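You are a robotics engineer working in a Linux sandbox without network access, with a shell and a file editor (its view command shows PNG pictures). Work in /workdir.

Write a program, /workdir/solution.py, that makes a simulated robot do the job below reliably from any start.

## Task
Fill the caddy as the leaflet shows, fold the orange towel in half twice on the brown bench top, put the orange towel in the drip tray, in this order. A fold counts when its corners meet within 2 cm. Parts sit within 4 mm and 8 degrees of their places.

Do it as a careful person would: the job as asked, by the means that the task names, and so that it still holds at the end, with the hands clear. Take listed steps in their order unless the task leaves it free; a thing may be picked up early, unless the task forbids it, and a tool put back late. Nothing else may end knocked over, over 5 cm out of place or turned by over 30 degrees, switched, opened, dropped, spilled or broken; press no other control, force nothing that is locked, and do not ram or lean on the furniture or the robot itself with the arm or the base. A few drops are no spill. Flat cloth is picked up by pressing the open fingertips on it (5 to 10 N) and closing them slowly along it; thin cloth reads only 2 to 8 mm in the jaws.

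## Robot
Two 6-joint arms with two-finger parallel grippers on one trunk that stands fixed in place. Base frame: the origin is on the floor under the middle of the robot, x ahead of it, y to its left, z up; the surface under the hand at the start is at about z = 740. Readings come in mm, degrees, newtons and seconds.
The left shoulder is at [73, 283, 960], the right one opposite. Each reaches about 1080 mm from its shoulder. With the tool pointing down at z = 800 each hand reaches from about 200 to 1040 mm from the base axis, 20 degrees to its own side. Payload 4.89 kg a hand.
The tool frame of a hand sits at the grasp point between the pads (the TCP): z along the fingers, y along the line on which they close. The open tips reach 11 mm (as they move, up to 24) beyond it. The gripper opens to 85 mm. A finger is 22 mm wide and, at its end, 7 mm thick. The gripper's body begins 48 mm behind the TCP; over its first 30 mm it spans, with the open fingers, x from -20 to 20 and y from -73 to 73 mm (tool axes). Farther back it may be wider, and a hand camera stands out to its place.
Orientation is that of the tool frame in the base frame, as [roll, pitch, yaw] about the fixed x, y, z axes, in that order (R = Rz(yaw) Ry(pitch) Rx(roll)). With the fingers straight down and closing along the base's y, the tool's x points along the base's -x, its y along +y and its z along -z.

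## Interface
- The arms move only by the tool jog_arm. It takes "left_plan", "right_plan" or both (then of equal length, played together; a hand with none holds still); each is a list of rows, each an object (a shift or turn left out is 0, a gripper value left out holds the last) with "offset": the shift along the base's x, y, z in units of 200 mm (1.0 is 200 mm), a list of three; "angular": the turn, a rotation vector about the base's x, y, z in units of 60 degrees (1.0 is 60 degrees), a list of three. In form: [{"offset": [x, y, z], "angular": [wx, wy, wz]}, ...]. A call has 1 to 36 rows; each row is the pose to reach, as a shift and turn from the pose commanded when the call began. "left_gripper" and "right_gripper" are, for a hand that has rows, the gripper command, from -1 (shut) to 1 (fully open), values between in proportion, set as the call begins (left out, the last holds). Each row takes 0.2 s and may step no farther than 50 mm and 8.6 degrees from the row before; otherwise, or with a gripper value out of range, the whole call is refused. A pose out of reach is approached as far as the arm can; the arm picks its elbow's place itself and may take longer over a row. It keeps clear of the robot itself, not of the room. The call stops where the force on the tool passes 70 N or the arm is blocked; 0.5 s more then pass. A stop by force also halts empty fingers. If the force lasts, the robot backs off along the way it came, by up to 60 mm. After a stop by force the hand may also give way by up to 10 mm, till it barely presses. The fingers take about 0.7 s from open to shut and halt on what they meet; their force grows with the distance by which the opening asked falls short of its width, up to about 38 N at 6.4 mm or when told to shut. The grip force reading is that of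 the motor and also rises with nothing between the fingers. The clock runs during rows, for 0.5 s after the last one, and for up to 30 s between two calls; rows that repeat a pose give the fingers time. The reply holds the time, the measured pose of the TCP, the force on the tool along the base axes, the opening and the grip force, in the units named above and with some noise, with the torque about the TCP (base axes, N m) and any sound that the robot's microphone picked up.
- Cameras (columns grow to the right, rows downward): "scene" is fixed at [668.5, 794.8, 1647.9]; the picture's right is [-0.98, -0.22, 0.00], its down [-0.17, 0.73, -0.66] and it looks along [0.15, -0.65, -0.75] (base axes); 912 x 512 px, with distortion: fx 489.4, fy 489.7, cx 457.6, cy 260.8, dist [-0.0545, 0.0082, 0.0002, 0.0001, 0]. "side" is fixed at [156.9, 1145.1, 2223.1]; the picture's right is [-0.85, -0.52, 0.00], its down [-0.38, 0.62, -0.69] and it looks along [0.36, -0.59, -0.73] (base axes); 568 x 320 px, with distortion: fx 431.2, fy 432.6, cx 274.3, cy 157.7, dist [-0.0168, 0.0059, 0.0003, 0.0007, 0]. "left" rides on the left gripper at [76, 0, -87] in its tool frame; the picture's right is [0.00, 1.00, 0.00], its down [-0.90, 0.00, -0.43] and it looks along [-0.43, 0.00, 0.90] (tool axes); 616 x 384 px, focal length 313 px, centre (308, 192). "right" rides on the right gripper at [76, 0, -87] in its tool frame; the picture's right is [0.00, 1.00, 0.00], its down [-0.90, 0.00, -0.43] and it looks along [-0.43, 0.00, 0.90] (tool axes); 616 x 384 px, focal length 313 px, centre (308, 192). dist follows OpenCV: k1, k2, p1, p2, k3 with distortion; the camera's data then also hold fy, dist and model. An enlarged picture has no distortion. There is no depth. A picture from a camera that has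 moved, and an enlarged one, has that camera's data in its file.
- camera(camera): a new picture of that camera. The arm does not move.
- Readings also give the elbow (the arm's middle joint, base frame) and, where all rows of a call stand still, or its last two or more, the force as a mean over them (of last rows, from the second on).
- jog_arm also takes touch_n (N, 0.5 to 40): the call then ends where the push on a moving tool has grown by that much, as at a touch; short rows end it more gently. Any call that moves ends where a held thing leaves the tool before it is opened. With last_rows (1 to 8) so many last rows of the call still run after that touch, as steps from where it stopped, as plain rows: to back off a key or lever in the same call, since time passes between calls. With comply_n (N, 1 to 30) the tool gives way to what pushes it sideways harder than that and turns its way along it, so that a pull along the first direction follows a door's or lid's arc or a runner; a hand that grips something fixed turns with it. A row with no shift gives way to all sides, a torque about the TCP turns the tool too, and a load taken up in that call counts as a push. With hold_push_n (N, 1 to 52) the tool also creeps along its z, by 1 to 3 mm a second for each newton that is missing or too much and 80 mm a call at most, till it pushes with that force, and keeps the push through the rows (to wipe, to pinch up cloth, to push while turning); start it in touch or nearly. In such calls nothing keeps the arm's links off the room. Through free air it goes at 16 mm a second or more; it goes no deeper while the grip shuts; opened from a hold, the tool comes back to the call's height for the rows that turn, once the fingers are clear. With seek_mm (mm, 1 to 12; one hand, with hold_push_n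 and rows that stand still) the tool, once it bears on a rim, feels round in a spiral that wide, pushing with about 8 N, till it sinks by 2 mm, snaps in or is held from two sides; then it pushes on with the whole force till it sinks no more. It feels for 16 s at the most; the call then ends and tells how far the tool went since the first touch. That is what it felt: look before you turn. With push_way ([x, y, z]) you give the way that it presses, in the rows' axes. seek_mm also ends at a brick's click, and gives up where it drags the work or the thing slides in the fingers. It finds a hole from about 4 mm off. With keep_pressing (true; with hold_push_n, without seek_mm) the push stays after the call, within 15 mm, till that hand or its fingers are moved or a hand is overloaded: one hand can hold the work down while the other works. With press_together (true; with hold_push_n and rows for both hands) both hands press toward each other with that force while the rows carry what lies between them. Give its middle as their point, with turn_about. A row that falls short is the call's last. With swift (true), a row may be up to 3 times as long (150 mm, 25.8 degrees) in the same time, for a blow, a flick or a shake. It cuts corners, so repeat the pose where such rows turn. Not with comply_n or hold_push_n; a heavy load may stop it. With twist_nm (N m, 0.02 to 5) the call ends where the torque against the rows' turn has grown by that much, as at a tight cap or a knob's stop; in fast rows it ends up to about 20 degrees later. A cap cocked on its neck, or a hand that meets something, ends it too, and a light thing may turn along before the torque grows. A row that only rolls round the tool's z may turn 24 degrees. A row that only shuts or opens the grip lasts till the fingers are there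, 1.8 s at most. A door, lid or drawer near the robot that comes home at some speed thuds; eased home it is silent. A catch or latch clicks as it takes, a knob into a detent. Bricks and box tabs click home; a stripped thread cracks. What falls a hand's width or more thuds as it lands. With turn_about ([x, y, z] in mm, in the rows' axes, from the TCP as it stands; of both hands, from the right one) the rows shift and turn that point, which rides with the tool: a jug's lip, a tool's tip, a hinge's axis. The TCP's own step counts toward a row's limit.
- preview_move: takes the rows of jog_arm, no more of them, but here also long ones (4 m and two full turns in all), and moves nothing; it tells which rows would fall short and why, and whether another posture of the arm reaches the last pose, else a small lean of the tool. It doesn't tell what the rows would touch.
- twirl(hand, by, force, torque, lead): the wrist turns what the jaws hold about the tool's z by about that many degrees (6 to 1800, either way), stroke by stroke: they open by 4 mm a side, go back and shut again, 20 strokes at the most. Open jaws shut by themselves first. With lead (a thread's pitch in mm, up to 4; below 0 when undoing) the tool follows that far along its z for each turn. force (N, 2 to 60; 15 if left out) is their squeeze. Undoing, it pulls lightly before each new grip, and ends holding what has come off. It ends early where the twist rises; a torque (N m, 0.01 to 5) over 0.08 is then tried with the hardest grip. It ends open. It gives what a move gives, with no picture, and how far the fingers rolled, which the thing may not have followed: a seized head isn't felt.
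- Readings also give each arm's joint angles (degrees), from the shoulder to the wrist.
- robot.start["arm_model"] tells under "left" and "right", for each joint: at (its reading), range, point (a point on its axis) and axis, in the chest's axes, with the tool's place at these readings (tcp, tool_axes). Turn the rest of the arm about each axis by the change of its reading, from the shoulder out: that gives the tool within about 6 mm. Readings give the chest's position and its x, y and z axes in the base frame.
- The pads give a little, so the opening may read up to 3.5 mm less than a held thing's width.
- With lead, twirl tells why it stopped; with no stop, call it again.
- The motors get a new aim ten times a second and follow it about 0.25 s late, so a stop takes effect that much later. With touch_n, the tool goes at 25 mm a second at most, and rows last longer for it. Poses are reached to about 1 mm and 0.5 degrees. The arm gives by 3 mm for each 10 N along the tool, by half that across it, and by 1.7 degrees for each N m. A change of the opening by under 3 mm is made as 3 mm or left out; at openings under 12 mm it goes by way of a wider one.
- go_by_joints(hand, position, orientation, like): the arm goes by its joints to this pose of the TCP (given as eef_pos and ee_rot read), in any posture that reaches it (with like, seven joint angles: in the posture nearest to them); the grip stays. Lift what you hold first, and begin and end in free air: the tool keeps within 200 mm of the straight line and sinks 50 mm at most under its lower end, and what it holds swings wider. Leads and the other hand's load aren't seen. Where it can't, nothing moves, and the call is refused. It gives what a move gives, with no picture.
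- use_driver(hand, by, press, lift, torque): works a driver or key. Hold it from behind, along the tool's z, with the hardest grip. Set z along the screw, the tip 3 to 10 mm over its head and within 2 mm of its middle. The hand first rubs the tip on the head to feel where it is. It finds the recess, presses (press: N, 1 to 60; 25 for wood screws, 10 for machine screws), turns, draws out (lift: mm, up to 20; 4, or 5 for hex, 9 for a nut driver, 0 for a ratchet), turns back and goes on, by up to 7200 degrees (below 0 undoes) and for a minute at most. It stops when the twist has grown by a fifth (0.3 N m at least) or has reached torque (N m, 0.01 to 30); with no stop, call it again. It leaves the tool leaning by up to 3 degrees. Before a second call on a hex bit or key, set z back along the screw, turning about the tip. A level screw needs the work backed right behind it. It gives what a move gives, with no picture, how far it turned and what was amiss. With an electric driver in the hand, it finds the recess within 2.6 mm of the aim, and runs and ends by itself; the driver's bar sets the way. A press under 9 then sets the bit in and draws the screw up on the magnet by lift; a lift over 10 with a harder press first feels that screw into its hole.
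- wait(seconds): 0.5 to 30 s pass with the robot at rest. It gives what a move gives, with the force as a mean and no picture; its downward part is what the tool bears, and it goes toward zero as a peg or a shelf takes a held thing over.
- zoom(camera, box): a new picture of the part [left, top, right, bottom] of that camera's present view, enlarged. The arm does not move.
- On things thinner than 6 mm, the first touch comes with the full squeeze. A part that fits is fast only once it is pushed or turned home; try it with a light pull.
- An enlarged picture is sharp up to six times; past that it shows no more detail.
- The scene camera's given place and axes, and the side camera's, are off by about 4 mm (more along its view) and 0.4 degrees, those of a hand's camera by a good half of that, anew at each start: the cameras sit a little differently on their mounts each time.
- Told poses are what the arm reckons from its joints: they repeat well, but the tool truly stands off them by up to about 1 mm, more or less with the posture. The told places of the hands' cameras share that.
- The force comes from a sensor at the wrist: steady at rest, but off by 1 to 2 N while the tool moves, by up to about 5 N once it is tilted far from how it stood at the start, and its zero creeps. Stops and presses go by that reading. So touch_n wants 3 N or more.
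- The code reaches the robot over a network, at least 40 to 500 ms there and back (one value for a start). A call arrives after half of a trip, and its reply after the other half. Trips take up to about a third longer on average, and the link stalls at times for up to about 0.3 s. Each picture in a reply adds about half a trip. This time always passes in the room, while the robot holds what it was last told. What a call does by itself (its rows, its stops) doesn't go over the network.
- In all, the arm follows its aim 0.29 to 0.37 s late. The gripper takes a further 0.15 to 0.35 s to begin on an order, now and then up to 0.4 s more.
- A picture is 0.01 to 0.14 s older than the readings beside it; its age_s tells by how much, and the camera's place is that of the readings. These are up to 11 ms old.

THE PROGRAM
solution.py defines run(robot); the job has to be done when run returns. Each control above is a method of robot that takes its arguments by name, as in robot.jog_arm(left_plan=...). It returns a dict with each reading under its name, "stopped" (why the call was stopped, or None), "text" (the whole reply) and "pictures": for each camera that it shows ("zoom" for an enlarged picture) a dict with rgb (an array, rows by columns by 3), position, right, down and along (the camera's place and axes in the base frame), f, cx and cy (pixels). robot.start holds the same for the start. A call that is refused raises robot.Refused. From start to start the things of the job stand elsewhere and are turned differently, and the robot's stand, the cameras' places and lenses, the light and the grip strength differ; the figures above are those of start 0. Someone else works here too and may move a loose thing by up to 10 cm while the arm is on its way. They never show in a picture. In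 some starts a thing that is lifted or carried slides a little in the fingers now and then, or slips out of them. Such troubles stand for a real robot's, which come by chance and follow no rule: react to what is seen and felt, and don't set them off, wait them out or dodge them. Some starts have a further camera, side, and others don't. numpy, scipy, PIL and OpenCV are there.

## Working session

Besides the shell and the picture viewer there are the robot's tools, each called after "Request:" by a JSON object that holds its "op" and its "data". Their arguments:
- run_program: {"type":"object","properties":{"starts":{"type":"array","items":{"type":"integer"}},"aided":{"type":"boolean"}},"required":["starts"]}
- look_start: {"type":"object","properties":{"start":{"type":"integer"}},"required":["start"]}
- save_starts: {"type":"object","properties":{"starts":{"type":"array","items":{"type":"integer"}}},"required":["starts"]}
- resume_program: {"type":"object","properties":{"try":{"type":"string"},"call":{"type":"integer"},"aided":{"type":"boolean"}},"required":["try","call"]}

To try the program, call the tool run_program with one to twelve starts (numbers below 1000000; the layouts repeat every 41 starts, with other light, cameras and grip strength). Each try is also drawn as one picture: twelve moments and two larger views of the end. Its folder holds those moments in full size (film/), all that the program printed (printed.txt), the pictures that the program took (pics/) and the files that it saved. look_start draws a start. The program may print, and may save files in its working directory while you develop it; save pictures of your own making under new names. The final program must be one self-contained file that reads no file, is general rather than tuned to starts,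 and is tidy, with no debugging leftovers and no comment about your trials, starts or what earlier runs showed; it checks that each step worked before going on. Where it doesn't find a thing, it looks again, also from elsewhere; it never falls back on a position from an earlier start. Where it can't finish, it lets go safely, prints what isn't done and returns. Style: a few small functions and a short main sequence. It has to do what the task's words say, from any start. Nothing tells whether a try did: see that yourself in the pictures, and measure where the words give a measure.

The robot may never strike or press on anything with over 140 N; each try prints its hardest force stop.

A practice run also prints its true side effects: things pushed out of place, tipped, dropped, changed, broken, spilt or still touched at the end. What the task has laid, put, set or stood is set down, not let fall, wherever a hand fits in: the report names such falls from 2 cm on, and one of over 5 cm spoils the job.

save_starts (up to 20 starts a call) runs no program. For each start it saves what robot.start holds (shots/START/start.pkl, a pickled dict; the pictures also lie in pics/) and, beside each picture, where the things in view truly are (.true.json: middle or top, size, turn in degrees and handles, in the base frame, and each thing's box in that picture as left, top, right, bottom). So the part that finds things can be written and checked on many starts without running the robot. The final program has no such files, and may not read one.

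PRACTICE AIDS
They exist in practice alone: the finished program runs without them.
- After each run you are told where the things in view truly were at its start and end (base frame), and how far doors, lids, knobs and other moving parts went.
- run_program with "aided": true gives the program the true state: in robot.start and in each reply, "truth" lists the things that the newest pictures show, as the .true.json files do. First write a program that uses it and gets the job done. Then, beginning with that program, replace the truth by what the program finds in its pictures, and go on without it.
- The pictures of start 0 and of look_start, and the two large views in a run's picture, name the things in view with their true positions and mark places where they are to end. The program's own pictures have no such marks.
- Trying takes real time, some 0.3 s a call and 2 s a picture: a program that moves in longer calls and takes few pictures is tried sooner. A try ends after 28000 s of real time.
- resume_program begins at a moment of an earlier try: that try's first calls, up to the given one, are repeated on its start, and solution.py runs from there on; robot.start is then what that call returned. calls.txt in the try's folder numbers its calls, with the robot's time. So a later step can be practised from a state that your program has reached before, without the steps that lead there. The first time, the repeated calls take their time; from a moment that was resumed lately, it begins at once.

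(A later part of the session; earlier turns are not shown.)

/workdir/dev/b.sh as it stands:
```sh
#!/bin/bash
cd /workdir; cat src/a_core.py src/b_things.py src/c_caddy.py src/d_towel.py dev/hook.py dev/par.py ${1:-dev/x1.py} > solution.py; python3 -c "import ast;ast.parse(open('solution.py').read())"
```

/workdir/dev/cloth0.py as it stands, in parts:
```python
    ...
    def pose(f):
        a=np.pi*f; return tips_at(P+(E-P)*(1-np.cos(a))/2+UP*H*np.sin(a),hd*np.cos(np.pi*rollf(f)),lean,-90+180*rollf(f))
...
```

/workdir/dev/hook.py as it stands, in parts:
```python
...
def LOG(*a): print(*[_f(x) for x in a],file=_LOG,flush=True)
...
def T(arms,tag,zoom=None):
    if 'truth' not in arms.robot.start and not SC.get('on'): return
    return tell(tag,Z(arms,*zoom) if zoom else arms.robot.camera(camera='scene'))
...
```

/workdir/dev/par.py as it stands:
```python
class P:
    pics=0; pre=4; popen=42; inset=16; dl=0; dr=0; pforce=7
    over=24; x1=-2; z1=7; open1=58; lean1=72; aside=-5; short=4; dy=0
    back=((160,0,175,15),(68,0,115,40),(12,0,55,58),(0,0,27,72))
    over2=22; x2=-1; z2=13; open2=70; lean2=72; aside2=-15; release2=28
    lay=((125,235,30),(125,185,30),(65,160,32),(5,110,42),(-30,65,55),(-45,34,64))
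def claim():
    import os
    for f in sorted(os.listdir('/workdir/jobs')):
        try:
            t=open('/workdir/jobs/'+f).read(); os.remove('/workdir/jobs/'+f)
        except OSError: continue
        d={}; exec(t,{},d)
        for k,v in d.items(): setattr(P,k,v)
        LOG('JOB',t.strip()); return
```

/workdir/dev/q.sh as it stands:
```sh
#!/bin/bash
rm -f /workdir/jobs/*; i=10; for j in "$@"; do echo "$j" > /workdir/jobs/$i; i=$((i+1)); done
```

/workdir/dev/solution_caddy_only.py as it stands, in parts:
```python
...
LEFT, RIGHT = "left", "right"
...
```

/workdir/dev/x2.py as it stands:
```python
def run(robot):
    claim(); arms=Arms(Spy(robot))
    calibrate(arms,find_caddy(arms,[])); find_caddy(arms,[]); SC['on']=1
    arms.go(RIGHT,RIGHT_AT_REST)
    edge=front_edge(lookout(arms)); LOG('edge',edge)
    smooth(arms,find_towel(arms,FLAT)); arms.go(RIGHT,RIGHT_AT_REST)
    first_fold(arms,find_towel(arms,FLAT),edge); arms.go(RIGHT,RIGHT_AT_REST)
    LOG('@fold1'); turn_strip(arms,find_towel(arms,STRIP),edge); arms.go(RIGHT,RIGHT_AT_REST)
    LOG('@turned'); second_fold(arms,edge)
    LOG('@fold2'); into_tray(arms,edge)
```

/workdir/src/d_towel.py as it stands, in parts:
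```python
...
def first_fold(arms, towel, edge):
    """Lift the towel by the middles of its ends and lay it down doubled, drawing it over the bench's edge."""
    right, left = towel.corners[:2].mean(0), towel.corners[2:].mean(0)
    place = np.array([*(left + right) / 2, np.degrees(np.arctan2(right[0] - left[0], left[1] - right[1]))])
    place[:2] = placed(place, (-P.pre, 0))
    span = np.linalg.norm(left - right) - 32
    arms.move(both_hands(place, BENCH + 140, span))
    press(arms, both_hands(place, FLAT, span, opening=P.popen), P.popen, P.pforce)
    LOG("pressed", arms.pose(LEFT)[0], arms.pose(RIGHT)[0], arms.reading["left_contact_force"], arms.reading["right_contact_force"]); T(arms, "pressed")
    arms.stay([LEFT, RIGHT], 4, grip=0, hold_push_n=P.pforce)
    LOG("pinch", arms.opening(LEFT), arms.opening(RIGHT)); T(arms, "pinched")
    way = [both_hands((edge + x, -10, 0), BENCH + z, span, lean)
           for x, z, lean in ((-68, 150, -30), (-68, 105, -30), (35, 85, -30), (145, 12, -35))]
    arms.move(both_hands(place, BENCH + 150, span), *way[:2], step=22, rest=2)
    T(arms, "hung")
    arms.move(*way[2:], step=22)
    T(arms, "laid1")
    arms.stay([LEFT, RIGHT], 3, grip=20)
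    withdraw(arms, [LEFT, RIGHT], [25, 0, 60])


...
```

Request:
{"op": "run_program", "data": {"starts": [0,1,2,3,4,5,6,7,8,9,10,11], "aided": true}}

```text
start 0: the program ran to its end; ended at 37 s after 18 calls; force stops 0; side effects: wj towel is still touched; picture: runs/053_start0/film.png
truly, at the start (base frame, mm): mains filter middle [948.0, 212.0, 767.0], turned -92.0 degrees; grease tub middle [856.0, 494.0, 759.0], turned -75.0 degrees; blanking cap middle [892.0, 255.0, 750.0], turned -63.0 degrees; door catch middle [957.0, 272.0, 754.0], turned -80.0 degrees; sealed bearing middle [873.0, 339.0, 747.0], turned -87.0 degrees; thermostat middle [926.0, 515.0, 755.0], turned -87.0 degrees; tape reel middle [983.0, 448.0, 748.0], turned -86.0 degrees; motor brush middle [933.0, 344.0, 754.0], turned -79.0 degrees; orange towel middle [805.0, -15.0, 744.0], its own corners [[671.0, -225.0, 743.0], [944.0, -225.0, 743.0], [953.0, 192.0, 743.0], [657.0, 194.0, 744.0]], 99% lying open; brown bench top top [960.0, 0.0, 740.0], turned -90.0 degrees; drip top [861.0, -369.0, 744.0], turned -89.0 degrees; spares caddy middle [710.0, 370.0, 748.0], turned -90.0 degrees; drip tray middle [861.0, -369.0, 752.0], turned -89.0 degrees
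truly, at the end (base frame, mm): mains filter middle [948.0, 212.0, 767.0], turned -92.0 degrees; grease tub middle [856.0, 494.0, 759.0], turned -75.0 degrees; blanking cap middle [892.0, 255.0, 750.0], turned -63.0 degrees; door catch middle [957.0, 272.0, 754.0], turned -80.0 degrees; sealed bearing middle [873.0, 339.0, 747.0], turned -87.0 degrees; thermostat middle [926.0, 515.0, 755.0], turned -87.0 degrees; tape reel middle [983.0, 448.0, 748.0], turned -86.0 degrees; motor brush middle [933.0, 344.0, 754.0], turned -79.0 degrees; orange towel middle [668.0, -9.0, 746.0], its own corners [[607.0, -218.0, 749.0], [607.0, -216.0, 743.0], [609.0, 201.0, 743.0], [605.0, 197.0, 750.0]], 49% lying open; brown bench top top [960.0, 0.0, 740.0], turned -90.0 degrees; drip top [861.0, -369.0, 744.0], turned -89.0 degrees; spares caddy middle [710.0, 370.0, 748.0], turned -90.0 degrees; drip tray middle [861.0, -369.0, 752.0], turned -89.0 degrees; leaflet middle [1154.0, 375.0, 873.0], turned -91.0 degrees

start 1: the program ran to its end; ended at 47 s after 18 calls; force stops 0; side effects: wj towel is still touched; picture: runs/053_start1/film.png
truly, at the start (base frame, mm): mains filter middle [962.0, 286.0, 767.0], turned -71.0 degrees; grease tub middle [833.0, 486.0, 759.0], turned -71.0 degrees; blanking cap middle [845.0, 256.0, 750.0], turned -83.0 degrees; door catch middle [908.0, 266.0, 754.0], turned -79.0 degrees; sealed bearing middle [844.0, 347.0, 747.0], turned -106.0 degrees; thermostat middle [976.0, 494.0, 755.0], turned -86.0 degrees; tape reel middle [942.0, 373.0, 748.0], turned -64.0 degrees; motor brush middle [856.0, 420.0, 754.0], turned -67.0 degrees; orange towel middle [805.0, -15.0, 744.0], its own corners [[671.0,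 -225.0, 743.0], [944.0, -225.0, 743.0], [953.0, 192.0, 743.0], [657.0, 194.0, 744.0]], 99% lying open; brown bench top top [960.0, 0.0, 740.0], turned -90.0 degrees; drip top [833.0, -435.0, 744.0], turned -81.0 degrees; spares caddy middle [710.0, 370.0, 748.0], turned -90.0 degrees
truly, at the end (base frame, mm): mains filter middle [962.0, 286.0, 767.0], turned -71.0 degrees; grease tub middle [833.0, 486.0, 759.0], turned -71.0 degrees; blanking cap middle [845.0, 256.0, 750.0], turned -83.0 degrees; door catch middle [908.0, 266.0, 754.0], turned -79.0 degrees; sealed bearing middle [844.0, 347.0, 747.0], turned -106.0 degrees; thermostat middle [976.0, 494.0, 755.0], turned -86.0 degrees; tape reel middle [942.0, 373.0, 748.0], turned -64.0 degrees; motor brush middle [856.0, 420.0, 754.0], turned -67.0 degrees; orange towel middle [666.0, -9.0, 746.0], its own corners [[603.0, -219.0, 749.0], [602.0, -216.0, 743.0], [604.0, 201.0, 743.0], [601.0, 198.0, 750.0]], 51% lying open; brown bench top top [960.0, 0.0, 740.0], turned -90.0 degrees; drip top [833.0, -435.0, 744.0], turned -81.0 degrees; spares caddy middle [710.0, 370.0, 748.0], turned -90.0 degrees; drip tray middle [833.0, -435.0, 752.0], turned -81.0 degrees; leaflet middle [1110.0, 180.0, 873.0], turned -85.0 degrees

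start 2: the program ran to its end; ended at 41 s after 18 calls; force stops 0; side effects: wj towel is still touched; picture: runs/053_start2/film.png
truly, at the start (base frame, mm): mains filter middle [871.0, 218.0, 767.0], turned -57.0 degrees; grease tub middle [856.0, 482.0, 759.0], turned -77.0 degrees; blanking cap middle [942.0, 262.0, 750.0], turned -57.0 degrees; door catch middle [1003.0, 261.0, 754.0], turned -66.0 degrees; sealed bearing middle [852.0, 337.0, 747.0], turned -75.0 degrees; thermostat middle [1011.0, 439.0, 755.0], turned -83.0 degrees; tape reel middle [931.0, 340.0, 748.0], turned -81.0 degrees; motor brush middle [896.0, 409.0, 754.0], turned -99.0 degrees; orange towel middle [805.0, -15.0, 744.0], its own corners [[671.0, -225.0, 743.0], [944.0, -225.0, 743.0], [953.0, 192.0, 743.0], [657.0, 194.0, 744.0]], 99% lying open; brown bench top top [960.0, 0.0, 740.0], turned -90.0 degrees; drip top [850.0, -425.0, 744.0], turned -69.0 degrees; spares caddy middle [710.0, 370.0, 748.0], turned -90.0 degrees; drip tray middle [850.0, -425.0, 752.0], turned -69.0 degrees
truly, at the end (base frame, mm): mains filter middle [871.0, 218.0, 767.0], turned -57.0 degrees; grease tub middle [856.0, 482.0, 759.0], turned -77.0 degrees; blanking cap middle [942.0, 262.0, 750.0], turned -57.0 degrees; door catch middle [1003.0, 261.0, 754.0], turned -66.0 degrees; sealed bearing middle [852.0, 337.0, 747.0], turned -75.0 degrees; thermostat middle [1011.0, 439.0, 755.0], turned -83.0 degrees; tape reel middle [931.0, 340.0, 748.0], turned -81.0 degrees; motor brush middle [896.0, 409.0, 754.0], turned -99.0 degrees; orange towel middle [665.0, -9.0, 746.0], its own corners [[600.0, -217.0, 749.0], [601.0, -218.0, 743.0], [602.0, 199.0, 744.0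], [601.0, 199.0, 750.0]], 51% lying open; brown bench top top [960.0, 0.0, 740.0], turned -90.0 degrees; drip top [850.0, -425.0, 744.0], turned -69.0 degrees; spares caddy middle [710.0, 370.0, 748.0], turned -90.0 degrees; drip tray middle [850.0, -425.0, 752.0], turned -69.0 degrees

start 3: the program ran to its end; ended at 41 s after 18 calls; force stops 0; side effects: wj towel is still touched; picture: runs/053_start3/film.png
truly, at the start (base frame, mm): mains filter middle [1014.0, 225.0, 767.0], turned -74.0 degrees; grease tub middle [875.0, 498.0, 759.0], turned -72.0 degrees; blanking cap middle [872.0, 220.0, 750.0], turned -103.0 degrees; door catch middle [935.0, 240.0, 754.0], turned -97.0 degrees; sealed bearing middle [849.0, 332.0, 747.0], turned -89.0 degrees; thermostat middle [1054.0, 509.0, 755.0], turned -103.0 degrees; tape reel middle [951.0, 389.0, 748.0], turned -46.0 degrees; motor brush middle [843.0, 426.0, 754.0], turned -60.0 degrees; orange towel middle [805.0, -15.0, 744.0], its own corners [[671.0, -225.0, 743.0], [944.0, -225.0, 743.0], [953.0, 192.0, 743.0], [657.0, 194.0, 744.0]], 99% lying open; brown bench top top [960.0, 0.0, 740.0], turned -90.0 degrees; drip top [890.0, -392.0, 744.0], turned -112.0 degrees; spares caddy middle [710.0, 370.0, 748.0], turned -90.0 degrees; drip tray middle [890.0, -392.0, 752.0], turned -112.0 degrees
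truly, at the end (base frame, mm): mains filter middle [1014.0, 225.0, 767.0], turned -74.0 degrees; grease tub middle [875.0, 498.0, 759.0], turned -72.0 degrees; blanking cap middle [872.0, 220.0, 750.0], turned -103.0 degrees; door catch middle [935.0, 240.0, 754.0], turned -97.0 degrees; sealed bearing middle [849.0, 332.0, 747.0], turned -89.0 degrees; thermostat middle [1054.0, 509.0, 755.0], turned -103.0 degrees; tape reel middle [951.0, 389.0, 748.0], turned -46.0 degrees; motor brush middle [843.0, 426.0, 754.0], turned -60.0 degrees; orange towel middle [666.0, -9.0, 746.0], its own corners [[600.0, -216.0, 749.0], [601.0, -216.0, 743.0], [606.0, 200.0, 744.0], [605.0, 200.0, 750.0]], 51% lying open; brown bench top top [960.0, 0.0, 740.0], turned -90.0 degrees; drip top [890.0, -392.0, 744.0], turned -112.0 degrees; spares caddy middle [710.0, 370.0, 748.0], turned -90.0 degrees; drip tray middle [890.0, -392.0, 752.0], turned -112.0 degrees; leaflet middle [1170.0, 198.0, 873.0], turned -95.0 degrees

start 4: the program ran to its end; ended at 39 s after 18 calls; force stops 0; side effects: wj towel is still touched; picture: runs/053_start4/film.png
truly, at the start (base frame, mm): mains filter middle [936.0, 238.0, 767.0], turned -91.0 degrees; grease tub middle [864.0, 482.0, 759.0], turned -101.0 degrees; blanking cap middle [866.0, 253.0, 750.0], turned -61.0 degrees; door catch middle [966.0, 295.0, 754.0], turned -83.0 degrees; sealed bearing middle [841.0, 338.0, 747.0], turned -80.0 degrees; thermostat middle [924.0, 496.0, 755.0], turned -91.0 degrees; tape reel middle [945.0, 386.0, 748.0], turned -63.0 degrees; motor brush middle [873.0, 420.0, 754.0], turned -85.0 degrees; orange towel middle [805.0, -15.0, 744.0], its own corners [[671.0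, -225.0, 743.0], [944.0, -225.0, 743.0], [953.0, 192.0, 743.0], [657.0, 194.0, 744.0]], 99% lying open; brown bench top top [960.0, 0.0, 740.0], turned -90.0 degrees; drip top [890.0, -401.0, 744.0], turned -64.0 degrees; spares caddy middle [710.0, 370.0, 748.0], turned -90.0 degrees
truly, at the end (base frame, mm): mains filter middle [936.0, 238.0, 767.0], turned -91.0 degrees; grease tub middle [864.0, 482.0, 759.0], turned -101.0 degrees; blanking cap middle [866.0, 253.0, 750.0], turned -61.0 degrees; door catch middle [966.0, 295.0, 754.0], turned -83.0 degrees; sealed bearing middle [841.0, 338.0, 747.0], turned -80.0 degrees; thermostat middle [924.0, 496.0, 755.0], turned -91.0 degrees; tape reel middle [945.0, 386.0, 748.0], turned -63.0 degrees; motor brush middle [873.0, 420.0, 754.0], turned -85.0 degrees; orange towel middle [669.0, -10.0, 747.0], its own corners [[608.0, -219.0, 749.0], [608.0, -217.0, 743.0], [607.0, 200.0, 743.0], [604.0, 197.0, 750.0]], 50% lying open; brown bench top top [960.0, 0.0, 740.0], turned -90.0 degrees; drip top [890.0, -401.0, 744.0], turned -64.0 degrees; spares caddy middle [710.0, 370.0, 748.0], turned -90.0 degrees; drip tray middle [890.0, -401.0, 752.0], turned -64.0 degrees; leaflet middle [1154.0, 316.0, 873.0], turned -82.0 degrees

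start 5: the program ran to its end; ended at 39 s after 18 calls; force stops 0; side effects: wj towel is still touched; picture: runs/053_start5/film.png
truly, at the start (base frame, mm): mains filter middle [983.0, 272.0, 767.0], turned -94.0 degrees; grease tub middle [861.0, 507.0, 759.0], turned -48.0 degrees; blanking cap middle [860.0, 266.0, 750.0], turned -93.0 degrees; door catch middle [922.0, 270.0, 754.0], turned -82.0 degrees; sealed bearing middle [847.0, 341.0, 747.0], turned -90.0 degrees; thermostat middle [1039.0, 511.0, 755.0], turned -98.0 degrees; tape reel middle [966.0, 465.0, 748.0], turned -58.0 degrees; motor brush middle [848.0, 437.0, 754.0], turned -63.0 degrees; orange towel middle [805.0, -15.0, 744.0], its own corners [[671.0, -225.0, 743.0], [944.0, -225.0, 743.0], [953.0, 192.0, 743.0], [657.0, 194.0, 744.0]], 99% lying open; brown bench top top [960.0, 0.0, 740.0], turned -90.0 degrees; drip top [795.0, -433.0, 744.0], turned -85.0 degrees; spares caddy middle [710.0, 370.0, 748.0], turned -90.0 degrees
truly, at the end (base frame, mm): mains filter middle [983.0, 272.0, 767.0], turned -94.0 degrees; grease tub middle [861.0, 507.0, 759.0], turned -48.0 degrees; blanking cap middle [860.0, 266.0, 750.0], turned -93.0 degrees; door catch middle [922.0, 270.0, 754.0], turned -82.0 degrees; sealed bearing middle [847.0, 341.0, 747.0], turned -90.0 degrees; thermostat middle [1039.0, 511.0, 755.0], turned -98.0 degrees; tape reel middle [966.0, 465.0, 748.0], turned -58.0 degrees; motor brush middle [848.0, 437.0, 754.0], turned -63.0 degrees; orange towel middle [667.0, -10.0, 747.0], its own corners [[601.0, -218.0, 749.0], [603.0, -215.0, 743.0], [608.0, 202.0, 743.0], [605.0, 197.0, 750.0]], 50% lying open; brown bench top top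 [960.0, 0.0, 740.0], turned -90.0 degrees; drip top [795.0, -433.0, 744.0], turned -85.0 degrees; spares caddy middle [710.0, 370.0, 748.0], turned -90.0 degrees; drip tray middle [795.0, -433.0, 752.0], turned -85.0 degrees; leaflet middle [1137.0, 195.0, 873.0], turned -89.0 degrees

start 6: the program ran to its end; ended at 43 s after 18 calls; force stops 0; side effects: wj towel is still touched; picture: runs/053_start6/film.png
truly, at the start (base frame, mm): mains filter middle [953.0, 240.0, 767.0], turned -86.0 degrees; grease tub middle [858.0, 524.0, 759.0], turned -100.0 degrees; blanking cap middle [855.0, 265.0, 750.0], turned -56.0 degrees; door catch middle [961.0, 319.0, 754.0], turned -106.0 degrees; sealed bearing middle [844.0, 357.0, 747.0], turned -83.0 degrees; thermostat middle [937.0, 534.0, 755.0], turned -95.0 degrees; tape reel middle [919.0, 437.0, 748.0], turned -85.0 degrees; motor brush middle [897.0, 368.0, 754.0], turned -87.0 degrees; orange towel middle [805.0, -15.0, 744.0], its own corners [[671.0, -225.0, 743.0], [944.0, -225.0, 743.0], [953.0, 192.0, 743.0], [657.0, 194.0, 744.0]], 99% lying open; brown bench top top [960.0, 0.0, 740.0], turned -90.0 degrees; drip top [768.0, -381.0, 744.0], turned -96.0 degrees; spares caddy middle [710.0, 370.0, 748.0], turned -90.0 degrees; drip tray middle [768.0, -381.0, 752.0], turned -96.0 degrees
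truly, at the end (base frame, mm): mains filter middle [953.0, 240.0, 767.0], turned -86.0 degrees; grease tub middle [858.0, 524.0, 759.0], turned -100.0 degrees; blanking cap middle [855.0, 265.0, 750.0], turned -56.0 degrees; door catch middle [961.0, 319.0, 754.0], turned -106.0 degrees; sealed bearing middle [844.0, 357.0, 747.0], turned -83.0 degrees; thermostat middle [937.0, 534.0, 755.0], turned -95.0 degrees; tape reel middle [919.0, 437.0, 748.0], turned -85.0 degrees; motor brush middle [897.0, 368.0, 754.0], turned -87.0 degrees; orange towel middle [714.0, 35.0, 750.0], its own corners [[727.0, -168.0, 743.0], [782.0, -166.0, 743.0], [696.0, 210.0, 743.0], [680.0, 205.0, 749.0]], 39% lying open; brown bench top top [960.0, 0.0, 740.0], turned -90.0 degrees; drip top [768.0, -381.0, 744.0], turned -96.0 degrees; drip tray middle [768.0, -381.0, 752.0], turned -96.0 degrees; spares caddy middle [710.0, 370.0, 748.0], turned -90.0 degrees; leaflet middle [1103.0, 301.0, 873.0], turned -93.0 degrees

start 7: the program ran to its end; ended at 42 s after 18 calls; force stops 0; side effects: wj towel is still touched; picture: runs/053_start7/film.png
truly, at the start (base frame, mm): mains filter middle [905.0, 233.0, 767.0], turned -71.0 degrees; grease tub middle [854.0, 529.0, 759.0], turned -89.0 degrees; blanking cap middle [845.0, 227.0, 750.0], turned -70.0 degrees; door catch middle [953.0, 292.0, 754.0], turned -86.0 degrees; sealed bearing middle [847.0, 354.0, 747.0], turned -82.0 degrees; thermostat middle [998.0, 525.0, 755.0], turned -108.0 degrees; tape reel middle [930.0, 427.0, 748.0], turned -77.0 degrees; motor brush middle [854.0, 428.0, 754.0], turned -88.0 degrees; orange towel middle [805.0, -15.0, 744.0], its own corners [[671.0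, -225.0, 743.0], [944.0, -225.0, 743.0], [953.0, 192.0, 743.0], [657.0, 194.0, 744.0]], 99% lying open; brown bench top top [960.0, 0.0, 740.0], turned -90.0 degrees; drip top [836.0, -435.0, 744.0], turned -82.0 degrees; spares caddy middle [710.0, 370.0, 748.0], turned -90.0 degrees
truly, at the end (base frame, mm): mains filter middle [905.0, 233.0, 767.0], turned -71.0 degrees; grease tub middle [854.0, 529.0, 759.0], turned -89.0 degrees; blanking cap middle [845.0, 227.0, 750.0], turned -70.0 degrees; door catch middle [953.0, 292.0, 754.0], turned -86.0 degrees; sealed bearing middle [847.0, 354.0, 747.0], turned -82.0 degrees; thermostat middle [998.0, 525.0, 755.0], turned -108.0 degrees; tape reel middle [930.0, 427.0, 748.0], turned -77.0 degrees; motor brush middle [854.0, 428.0, 754.0], turned -88.0 degrees; orange towel middle [666.0, -9.0, 747.0], its own corners [[599.0, -217.0, 749.0], [601.0, -215.0, 743.0], [602.0, 200.0, 743.0], [599.0, 199.0, 750.0]], 50% lying open; brown bench top top [960.0, 0.0, 740.0], turned -90.0 degrees; drip top [836.0, -435.0, 744.0], turned -82.0 degrees; spares caddy middle [710.0, 370.0, 748.0], turned -90.0 degrees; drip tray middle [836.0, -435.0, 752.0], turned -82.0 degrees; leaflet middle [1137.0, 258.0, 873.0], turned -75.0 degrees

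start 8: the program ran to its end; ended at 42 s after 18 calls; force stops 0; side effects: wj towel is still touched; picture: runs/053_start8/film.png
truly, at the start (base frame, mm): mains filter middle [976.0, 219.0, 767.0], turned -106.0 degrees; grease tub middle [868.0, 522.0, 759.0], turned -56.0 degrees; blanking cap middle [878.0, 275.0, 750.0], turned -87.0 degrees; door catch middle [932.0, 298.0, 754.0], turned -79.0 degrees; sealed bearing middle [854.0, 355.0, 747.0], turned -85.0 degrees; thermostat middle [1024.0, 514.0, 755.0], turned -110.0 degrees; tape reel middle [934.0, 428.0, 748.0], turned -99.0 degrees; motor brush middle [852.0, 450.0, 754.0], turned -103.0 degrees; orange towel middle [805.0, -15.0, 744.0], its own corners [[671.0, -225.0, 743.0], [944.0, -225.0, 743.0], [953.0, 192.0, 743.0], [657.0, 194.0, 744.0]], 99% lying open; brown bench top top [960.0, 0.0, 740.0], turned -90.0 degrees; drip top [796.0, -415.0, 744.0], turned -97.0 degrees; spares caddy middle [710.0, 370.0, 748.0], turned -90.0 degrees; drip tray middle [796.0, -415.0, 752.0], turned -97.0 degrees
truly, at the end (base frame, mm): mains filter middle [976.0, 219.0, 767.0], turned -106.0 degrees; grease tub middle [868.0, 522.0, 759.0], turned -56.0 degrees; blanking cap middle [878.0, 275.0, 750.0], turned -87.0 degrees; door catch middle [932.0, 298.0, 754.0], turned -79.0 degrees; sealed bearing middle [854.0, 355.0, 747.0], turned -85.0 degrees; thermostat middle [1024.0, 514.0, 755.0], turned -110.0 degrees; tape reel middle [934.0, 428.0, 748.0], turned -99.0 degrees; motor brush middle [852.0, 450.0, 754.0], turned -103.0 degrees; orange towel middle [664.0, -11.0, 747.0], its own corners [[600.0, -222.0, 748.0], [598.0, -214.0, 743.0], [601.0, 201.0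, 744.0], [603.0, 195.0, 750.0]], 49% lying open; brown bench top top [960.0, 0.0, 740.0], turned -90.0 degrees; drip top [796.0, -415.0, 744.0], turned -97.0 degrees; spares caddy middle [710.0, 370.0, 748.0], turned -90.0 degrees; drip tray middle [796.0, -415.0, 752.0], turned -97.0 degrees; leaflet middle [1134.0, 189.0, 873.0], turned -99.0 degrees

start 9: the program ran to its end; ended at 36 s after 18 calls; force stops 0; side effects: wj towel is still touched; picture: runs/053_start9/film.png
truly, at the start (base frame, mm): mains filter middle [967.0, 231.0, 767.0], turned -54.0 degrees; grease tub middle [878.0, 500.0, 759.0], turned -78.0 degrees; blanking cap middle [834.0, 274.0, 750.0], turned -89.0 degrees; door catch middle [921.0, 302.0, 754.0], turned -110.0 degrees; sealed bearing middle [857.0, 334.0, 747.0], turned -85.0 degrees; thermostat middle [954.0, 514.0, 755.0], turned -97.0 degrees; tape reel middle [948.0, 384.0, 748.0], turned -107.0 degrees; motor brush middle [835.0, 410.0, 754.0], turned -71.0 degrees; orange towel middle [805.0, -15.0, 744.0], its own corners [[671.0, -225.0, 743.0], [944.0, -225.0, 743.0], [953.0, 192.0, 743.0], [657.0, 194.0, 744.0]], 99% lying open; brown bench top top [960.0, 0.0, 740.0], turned -90.0 degrees; drip top [820.0, -398.0, 744.0], turned -79.0 degrees; spares caddy middle [710.0, 370.0, 748.0], turned -90.0 degrees
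truly, at the end (base frame, mm): mains filter middle [967.0, 231.0, 767.0], turned -54.0 degrees; grease tub middle [878.0, 500.0, 759.0], turned -78.0 degrees; blanking cap middle [834.0, 274.0, 750.0], turned -89.0 degrees; door catch middle [921.0, 302.0, 754.0], turned -110.0 degrees; sealed bearing middle [857.0, 334.0, 747.0], turned -85.0 degrees; thermostat middle [954.0, 514.0, 755.0], turned -97.0 degrees; tape reel middle [948.0, 384.0, 748.0], turned -107.0 degrees; motor brush middle [835.0, 410.0, 754.0], turned -71.0 degrees; orange towel middle [661.0, -7.0, 746.0], its own corners [[597.0, -214.0, 749.0], [595.0, -216.0, 743.0], [600.0, 203.0, 744.0], [609.0, 204.0, 750.0]], 51% lying open; brown bench top top [960.0, 0.0, 740.0], turned -90.0 degrees; drip top [820.0, -398.0, 744.0], turned -79.0 degrees; spares caddy middle [710.0, 370.0, 748.0], turned -90.0 degrees; drip tray middle [820.0, -398.0, 752.0], turned -79.0 degrees; leaflet middle [1165.0, 248.0, 873.0], turned -104.0 degrees

start 10: the program ran to its end; ended at 40 s after 18 calls; force stops 0; side effects: wj towel is still touched; picture: runs/053_start10/film.png
truly, at the start (base frame, mm): mains filter middle [848.0, 215.0, 767.0], turned -83.0 degrees; grease tub middle [836.0, 541.0, 759.0], turned -84.0 degrees; blanking cap middle [841.0, 268.0, 750.0], turned -47.0 degrees; door catch middle [930.0, 289.0, 754.0], turned -72.0 degrees; sealed bearing middle [862.0, 356.0, 747.0], turned -80.0 degrees; thermostat middle [1025.0, 510.0, 755.0], turned -77.0 degrees; tape reel middle [936.0, 386.0, 748.0], turned -85.0 degrees; motor brush middle [866.0, 446.0, 754.0], turned -81.0 degrees; orange towel middle [805.0, -15.0, 744.0], its own corners [[671.0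, -225.0, 743.0], [944.0, -225.0, 743.0], [953.0, 192.0, 743.0], [657.0, 194.0, 744.0]], 99% lying open; brown bench top top [960.0, 0.0, 740.0], turned -90.0 degrees; drip top [780.0, -415.0, 744.0], turned -104.0 degrees; spares caddy middle [710.0, 370.0, 748.0], turned -90.0 degrees; drip tray middle [780.0, -415.0, 752.0], turned -104.0 degrees
truly, at the end (base frame, mm): mains filter middle [848.0, 215.0, 767.0], turned -83.0 degrees; grease tub middle [836.0, 541.0, 759.0], turned -84.0 degrees; blanking cap middle [841.0, 268.0, 750.0], turned -47.0 degrees; door catch middle [930.0, 289.0, 754.0], turned -72.0 degrees; sealed bearing middle [862.0, 356.0, 747.0], turned -80.0 degrees; thermostat middle [1025.0, 510.0, 755.0], turned -77.0 degrees; tape reel middle [936.0, 386.0, 748.0], turned -85.0 degrees; motor brush middle [866.0, 446.0, 754.0], turned -81.0 degrees; orange towel middle [669.0, -8.0, 747.0], its own corners [[600.0, -212.0, 749.0], [601.0, -217.0, 743.0], [602.0, 200.0, 744.0], [619.0, 202.0, 750.0]], 52% lying open; brown bench top top [960.0, 0.0, 740.0], turned -90.0 degrees; drip top [780.0, -415.0, 744.0], turned -104.0 degrees; spares caddy middle [710.0, 370.0, 748.0], turned -90.0 degrees; drip tray middle [780.0, -415.0, 752.0], turned -104.0 degrees; leaflet middle [1127.0, 250.0, 873.0], turned -78.0 degrees

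start 11: the program ran to its end; ended at 37 s after 18 calls; force stops 0; side effects: wj towel is still touched; picture: runs/053_start11/film.png
truly, at the start (base frame, mm): mains filter middle [926.0, 250.0, 767.0], turned -71.0 degrees; grease tub middle [873.0, 541.0, 759.0], turned -91.0 degrees; blanking cap middle [852.0, 268.0, 750.0], turned -107.0 degrees; door catch middle [996.0, 236.0, 754.0], turned -105.0 degrees; sealed bearing middle [837.0, 348.0, 747.0], turned -96.0 degrees; thermostat middle [930.0, 487.0, 755.0], turned -86.0 degrees; tape reel middle [984.0, 371.0, 748.0], turned -74.0 degrees; motor brush middle [873.0, 468.0, 754.0], turned -57.0 degrees; orange towel middle [805.0, -15.0, 744.0], its own corners [[671.0, -225.0, 743.0], [944.0, -225.0, 743.0], [953.0, 192.0, 743.0], [657.0, 194.0, 744.0]], 99% lying open; brown bench top top [960.0, 0.0, 740.0], turned -90.0 degrees; drip top [857.0, -420.0, 744.0], turned -76.0 degrees; spares caddy middle [710.0, 370.0, 748.0], turned -90.0 degrees
truly, at the end (base frame, mm): mains filter middle [926.0, 250.0, 767.0], turned -71.0 degrees; grease tub middle [873.0, 541.0, 759.0], turned -91.0 degrees; blanking cap middle [852.0, 268.0, 750.0], turned -107.0 degrees; door catch middle [996.0, 236.0, 754.0], turned -105.0 degrees; sealed bearing middle [837.0, 348.0, 747.0], turned -96.0 degrees; thermostat middle [930.0, 487.0, 755.0], turned -86.0 degrees; tape reel middle [984.0, 371.0, 748.0], turned -74.0 degrees; motor brush middle [873.0, 468.0, 754.0], turned -57.0 degrees; orange towel middle [665.0, -7.0, 746.0], its own corners [[599.0, -214.0, 749.0], [599.0, -215.0, 743.0], [600.0, 202.0, 744.0], [601.0, 203.0, 750.0]], 50% lying open; brown bench top top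 [960.0, 0.0, 740.0], turned -90.0 degrees; drip top [857.0, -420.0, 744.0], turned -76.0 degrees; spares caddy middle [710.0, 370.0, 748.0], turned -90.0 degrees; drip tray middle [857.0, -420.0, 752.0], turned -76.0 degrees; leaflet middle [1168.0, 264.0, 873.0], turned -81.0 degrees
```

```bash
cd /workdir; grep -h RES runs/053_*/log.txt | sort
```

```text
RES o 30 f 7 in 16 | L -4 : 9.9 8.0 26 -> [9.0 1.0] | R 4 : 9.2 23 7.0 -> [2.0 2.0]
RES o 30 f 7 in 16 | L 0 : 3.6 19.0 18.0 -> [1.0 1.0] | R 0 : 4.0 19.0 17.0 -> [0.00 1.0]
RES o 30 f 7 in 16 | L 4 : 2.7 12.0 15.0 -> [2.0 -6.0] | R -4 : 8.4 12.0 26 -> [2.0 -8.0]
RES o 36 f 7 in 16 | L -4 : 4.2 15.0 22 -> [-16.0 -5.0] | R 4 : 2.7 20.0 14.0 -> [-55 -2.0]
RES o 36 f 7 in 16 | L 0 : 4.1 19.0 19.0 -> [-1.0 0.00] | R 0 : 4.1 20.0 18.0 -> [-1.0 1.0]
RES o 36 f 7 in 16 | L 4 : 3.9 22 16.0 -> [-3.0 -1.0] | R -4 : 4.5 14.0 25 -> [-2.0 -2.0]
RES o 42 f 7 in 16 | L -4 : 6.3 25 21 -> [17.0 2.0] | R 4 : 5.9 22 15.0 -> [-1.0 5.0]
RES o 42 f 7 in 16 | L 0 : 4.8 22 19.0 -> [-3.0 -3.0] | R 0 : 6.4 18.0 18.0 -> [1.0 -3.0]
RES o 42 f 7 in 16 | L 4 : 4.3 22 18.0 -> [-1.0 0.00] | R -4 : 4.3 18.0 21 -> [-1.0 0.00]
RES o 50 f 7 in 16 | L -4 : 4.9 20.0 22 -> [-3.0 -3.0] | R 4 : 4.9 23 18.0 -> [0.00 -2.0]
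RES o 50 f 7 in 16 | L 0 : 4.4 23 22 -> [-4.0 -4.0] | R 0 : 4.0 23 22 -> [0.00 -2.0]
RES o 50 f 7 in 16 | L 4 : 3.9 27 19.0 -> [-3.0 -5.0] | R -4 : 3.9 20.0 23 -> [-2.0 -3.0]
```

```bash
cd /workdir; cat runs/053_start6/log.txt; cat runs/053_start6/calls.txt | tail -5; cat runs/053_start6/printed.txt; grep -h '#' runs/053_*/log.txt
```

```text
JOB popen=36;dl=-4;dr=4
   TRUE  [[671 -225 743] [944 -225 743] [953 192 743] [657 194 744]] top 769
towel [[669 -230] [944 -228] [952 195] [654 196]] [804 -34 0.26] [298 462] 0.89
   TRUE flat [[635 -223 743] [933 -228 743] [942 190 743] [644 194 744]] top 745
   TRUE pinched [[655 -225 743] [919 -224 743] [920 195 743] [659 194 744]] top 754
    # 39 stopped in row 13 (right hand): the held thing left the tool; the commanded pose is now the measured one
   TRUE laid [[727 -168 743] [782 -166 743] [696 210 743] [680 205 749]] top 782
RES o 36 f 7 in 16 | L -4 : 4.2 15.0 22 -> [-16.0 -5.0] | R 4 : 2.7 20.0 14.0 -> [-55 -2.0]
14 34.7 s jog_arm
15 35.2 s camera
16 38.9 s jog_arm
17 42.1 s jog_arm
18 42.5 s camera
    # 39 stopped in row 13 (right hand): the held thing left the tool; the commanded pose is now the measured one
```

View /workdir/runs/053_start6/film.png

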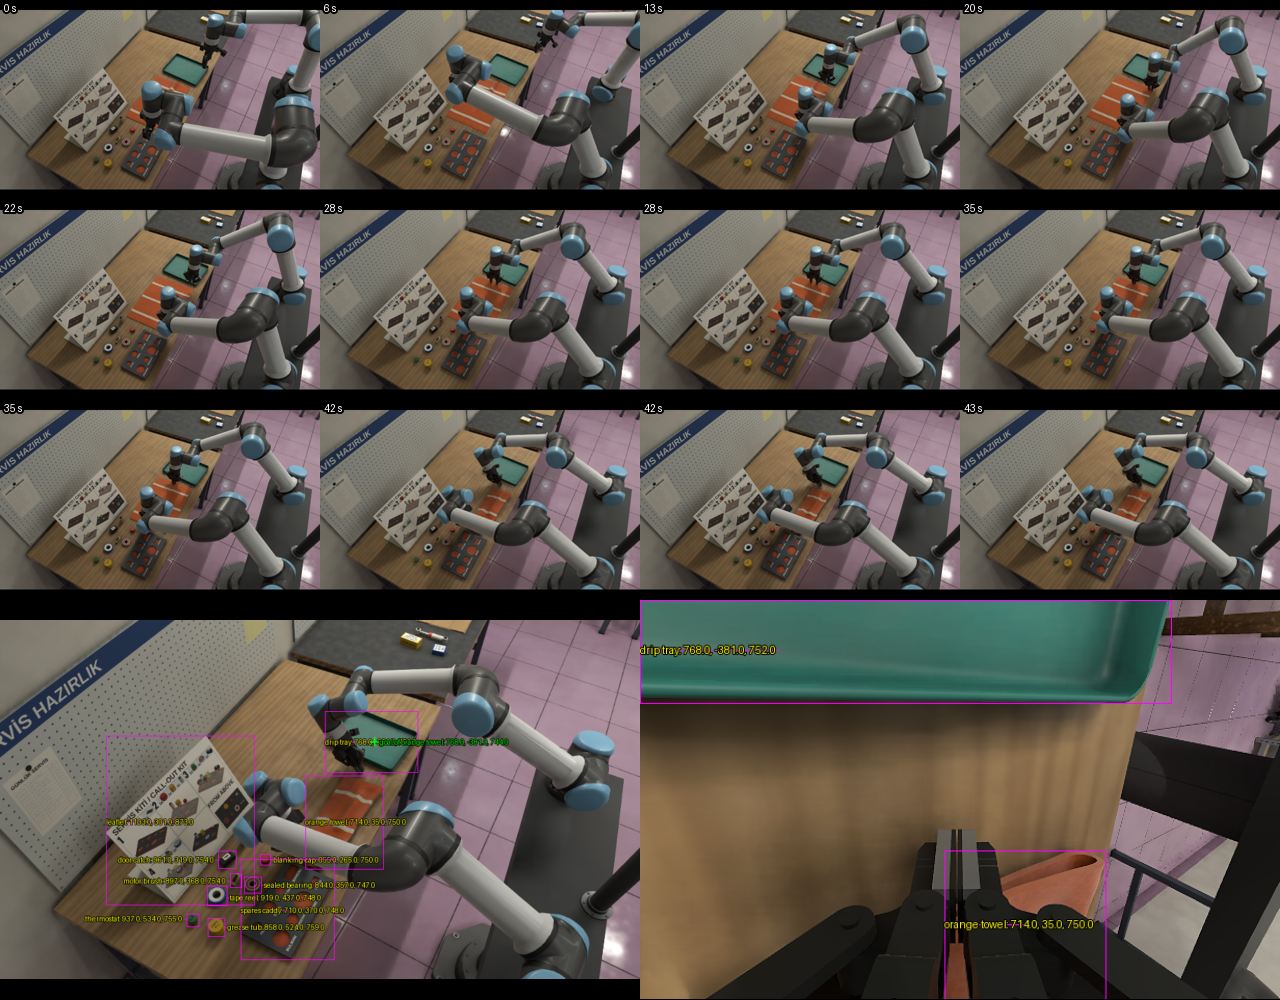

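```bash
cd /workdir; python3 - <<'E'
s=open('src/d_towel.py').read()
s=s.replace('''    LOG("pressed", arms.pose(LEFT)[0], arms.pose(RIGHT)[0], arms.reading["left_contact_force"], arms.reading["right_contact_force"]); T(arms, "pressed")
''','').replace('; T(arms, "pinched")','').replace('    T(arms, "hung")\n','').replace('    T(arms, "laid1")\n','')
open('src/d_towel.py','w').write(s)
s=open('dev/par.py').read()
s=s.replace("pre=4; popen=42","pre=0; popen=50").replace("(-45,34,64))","(-45,34,60))")
open('dev/par.py','w').write(s)
E
dev/b.sh dev/x2.py; dev/q.sh "popen=50" "popen=50" "popen=54" "popen=54" "popen=47" "popen=47"
```

```text
(no output)
```

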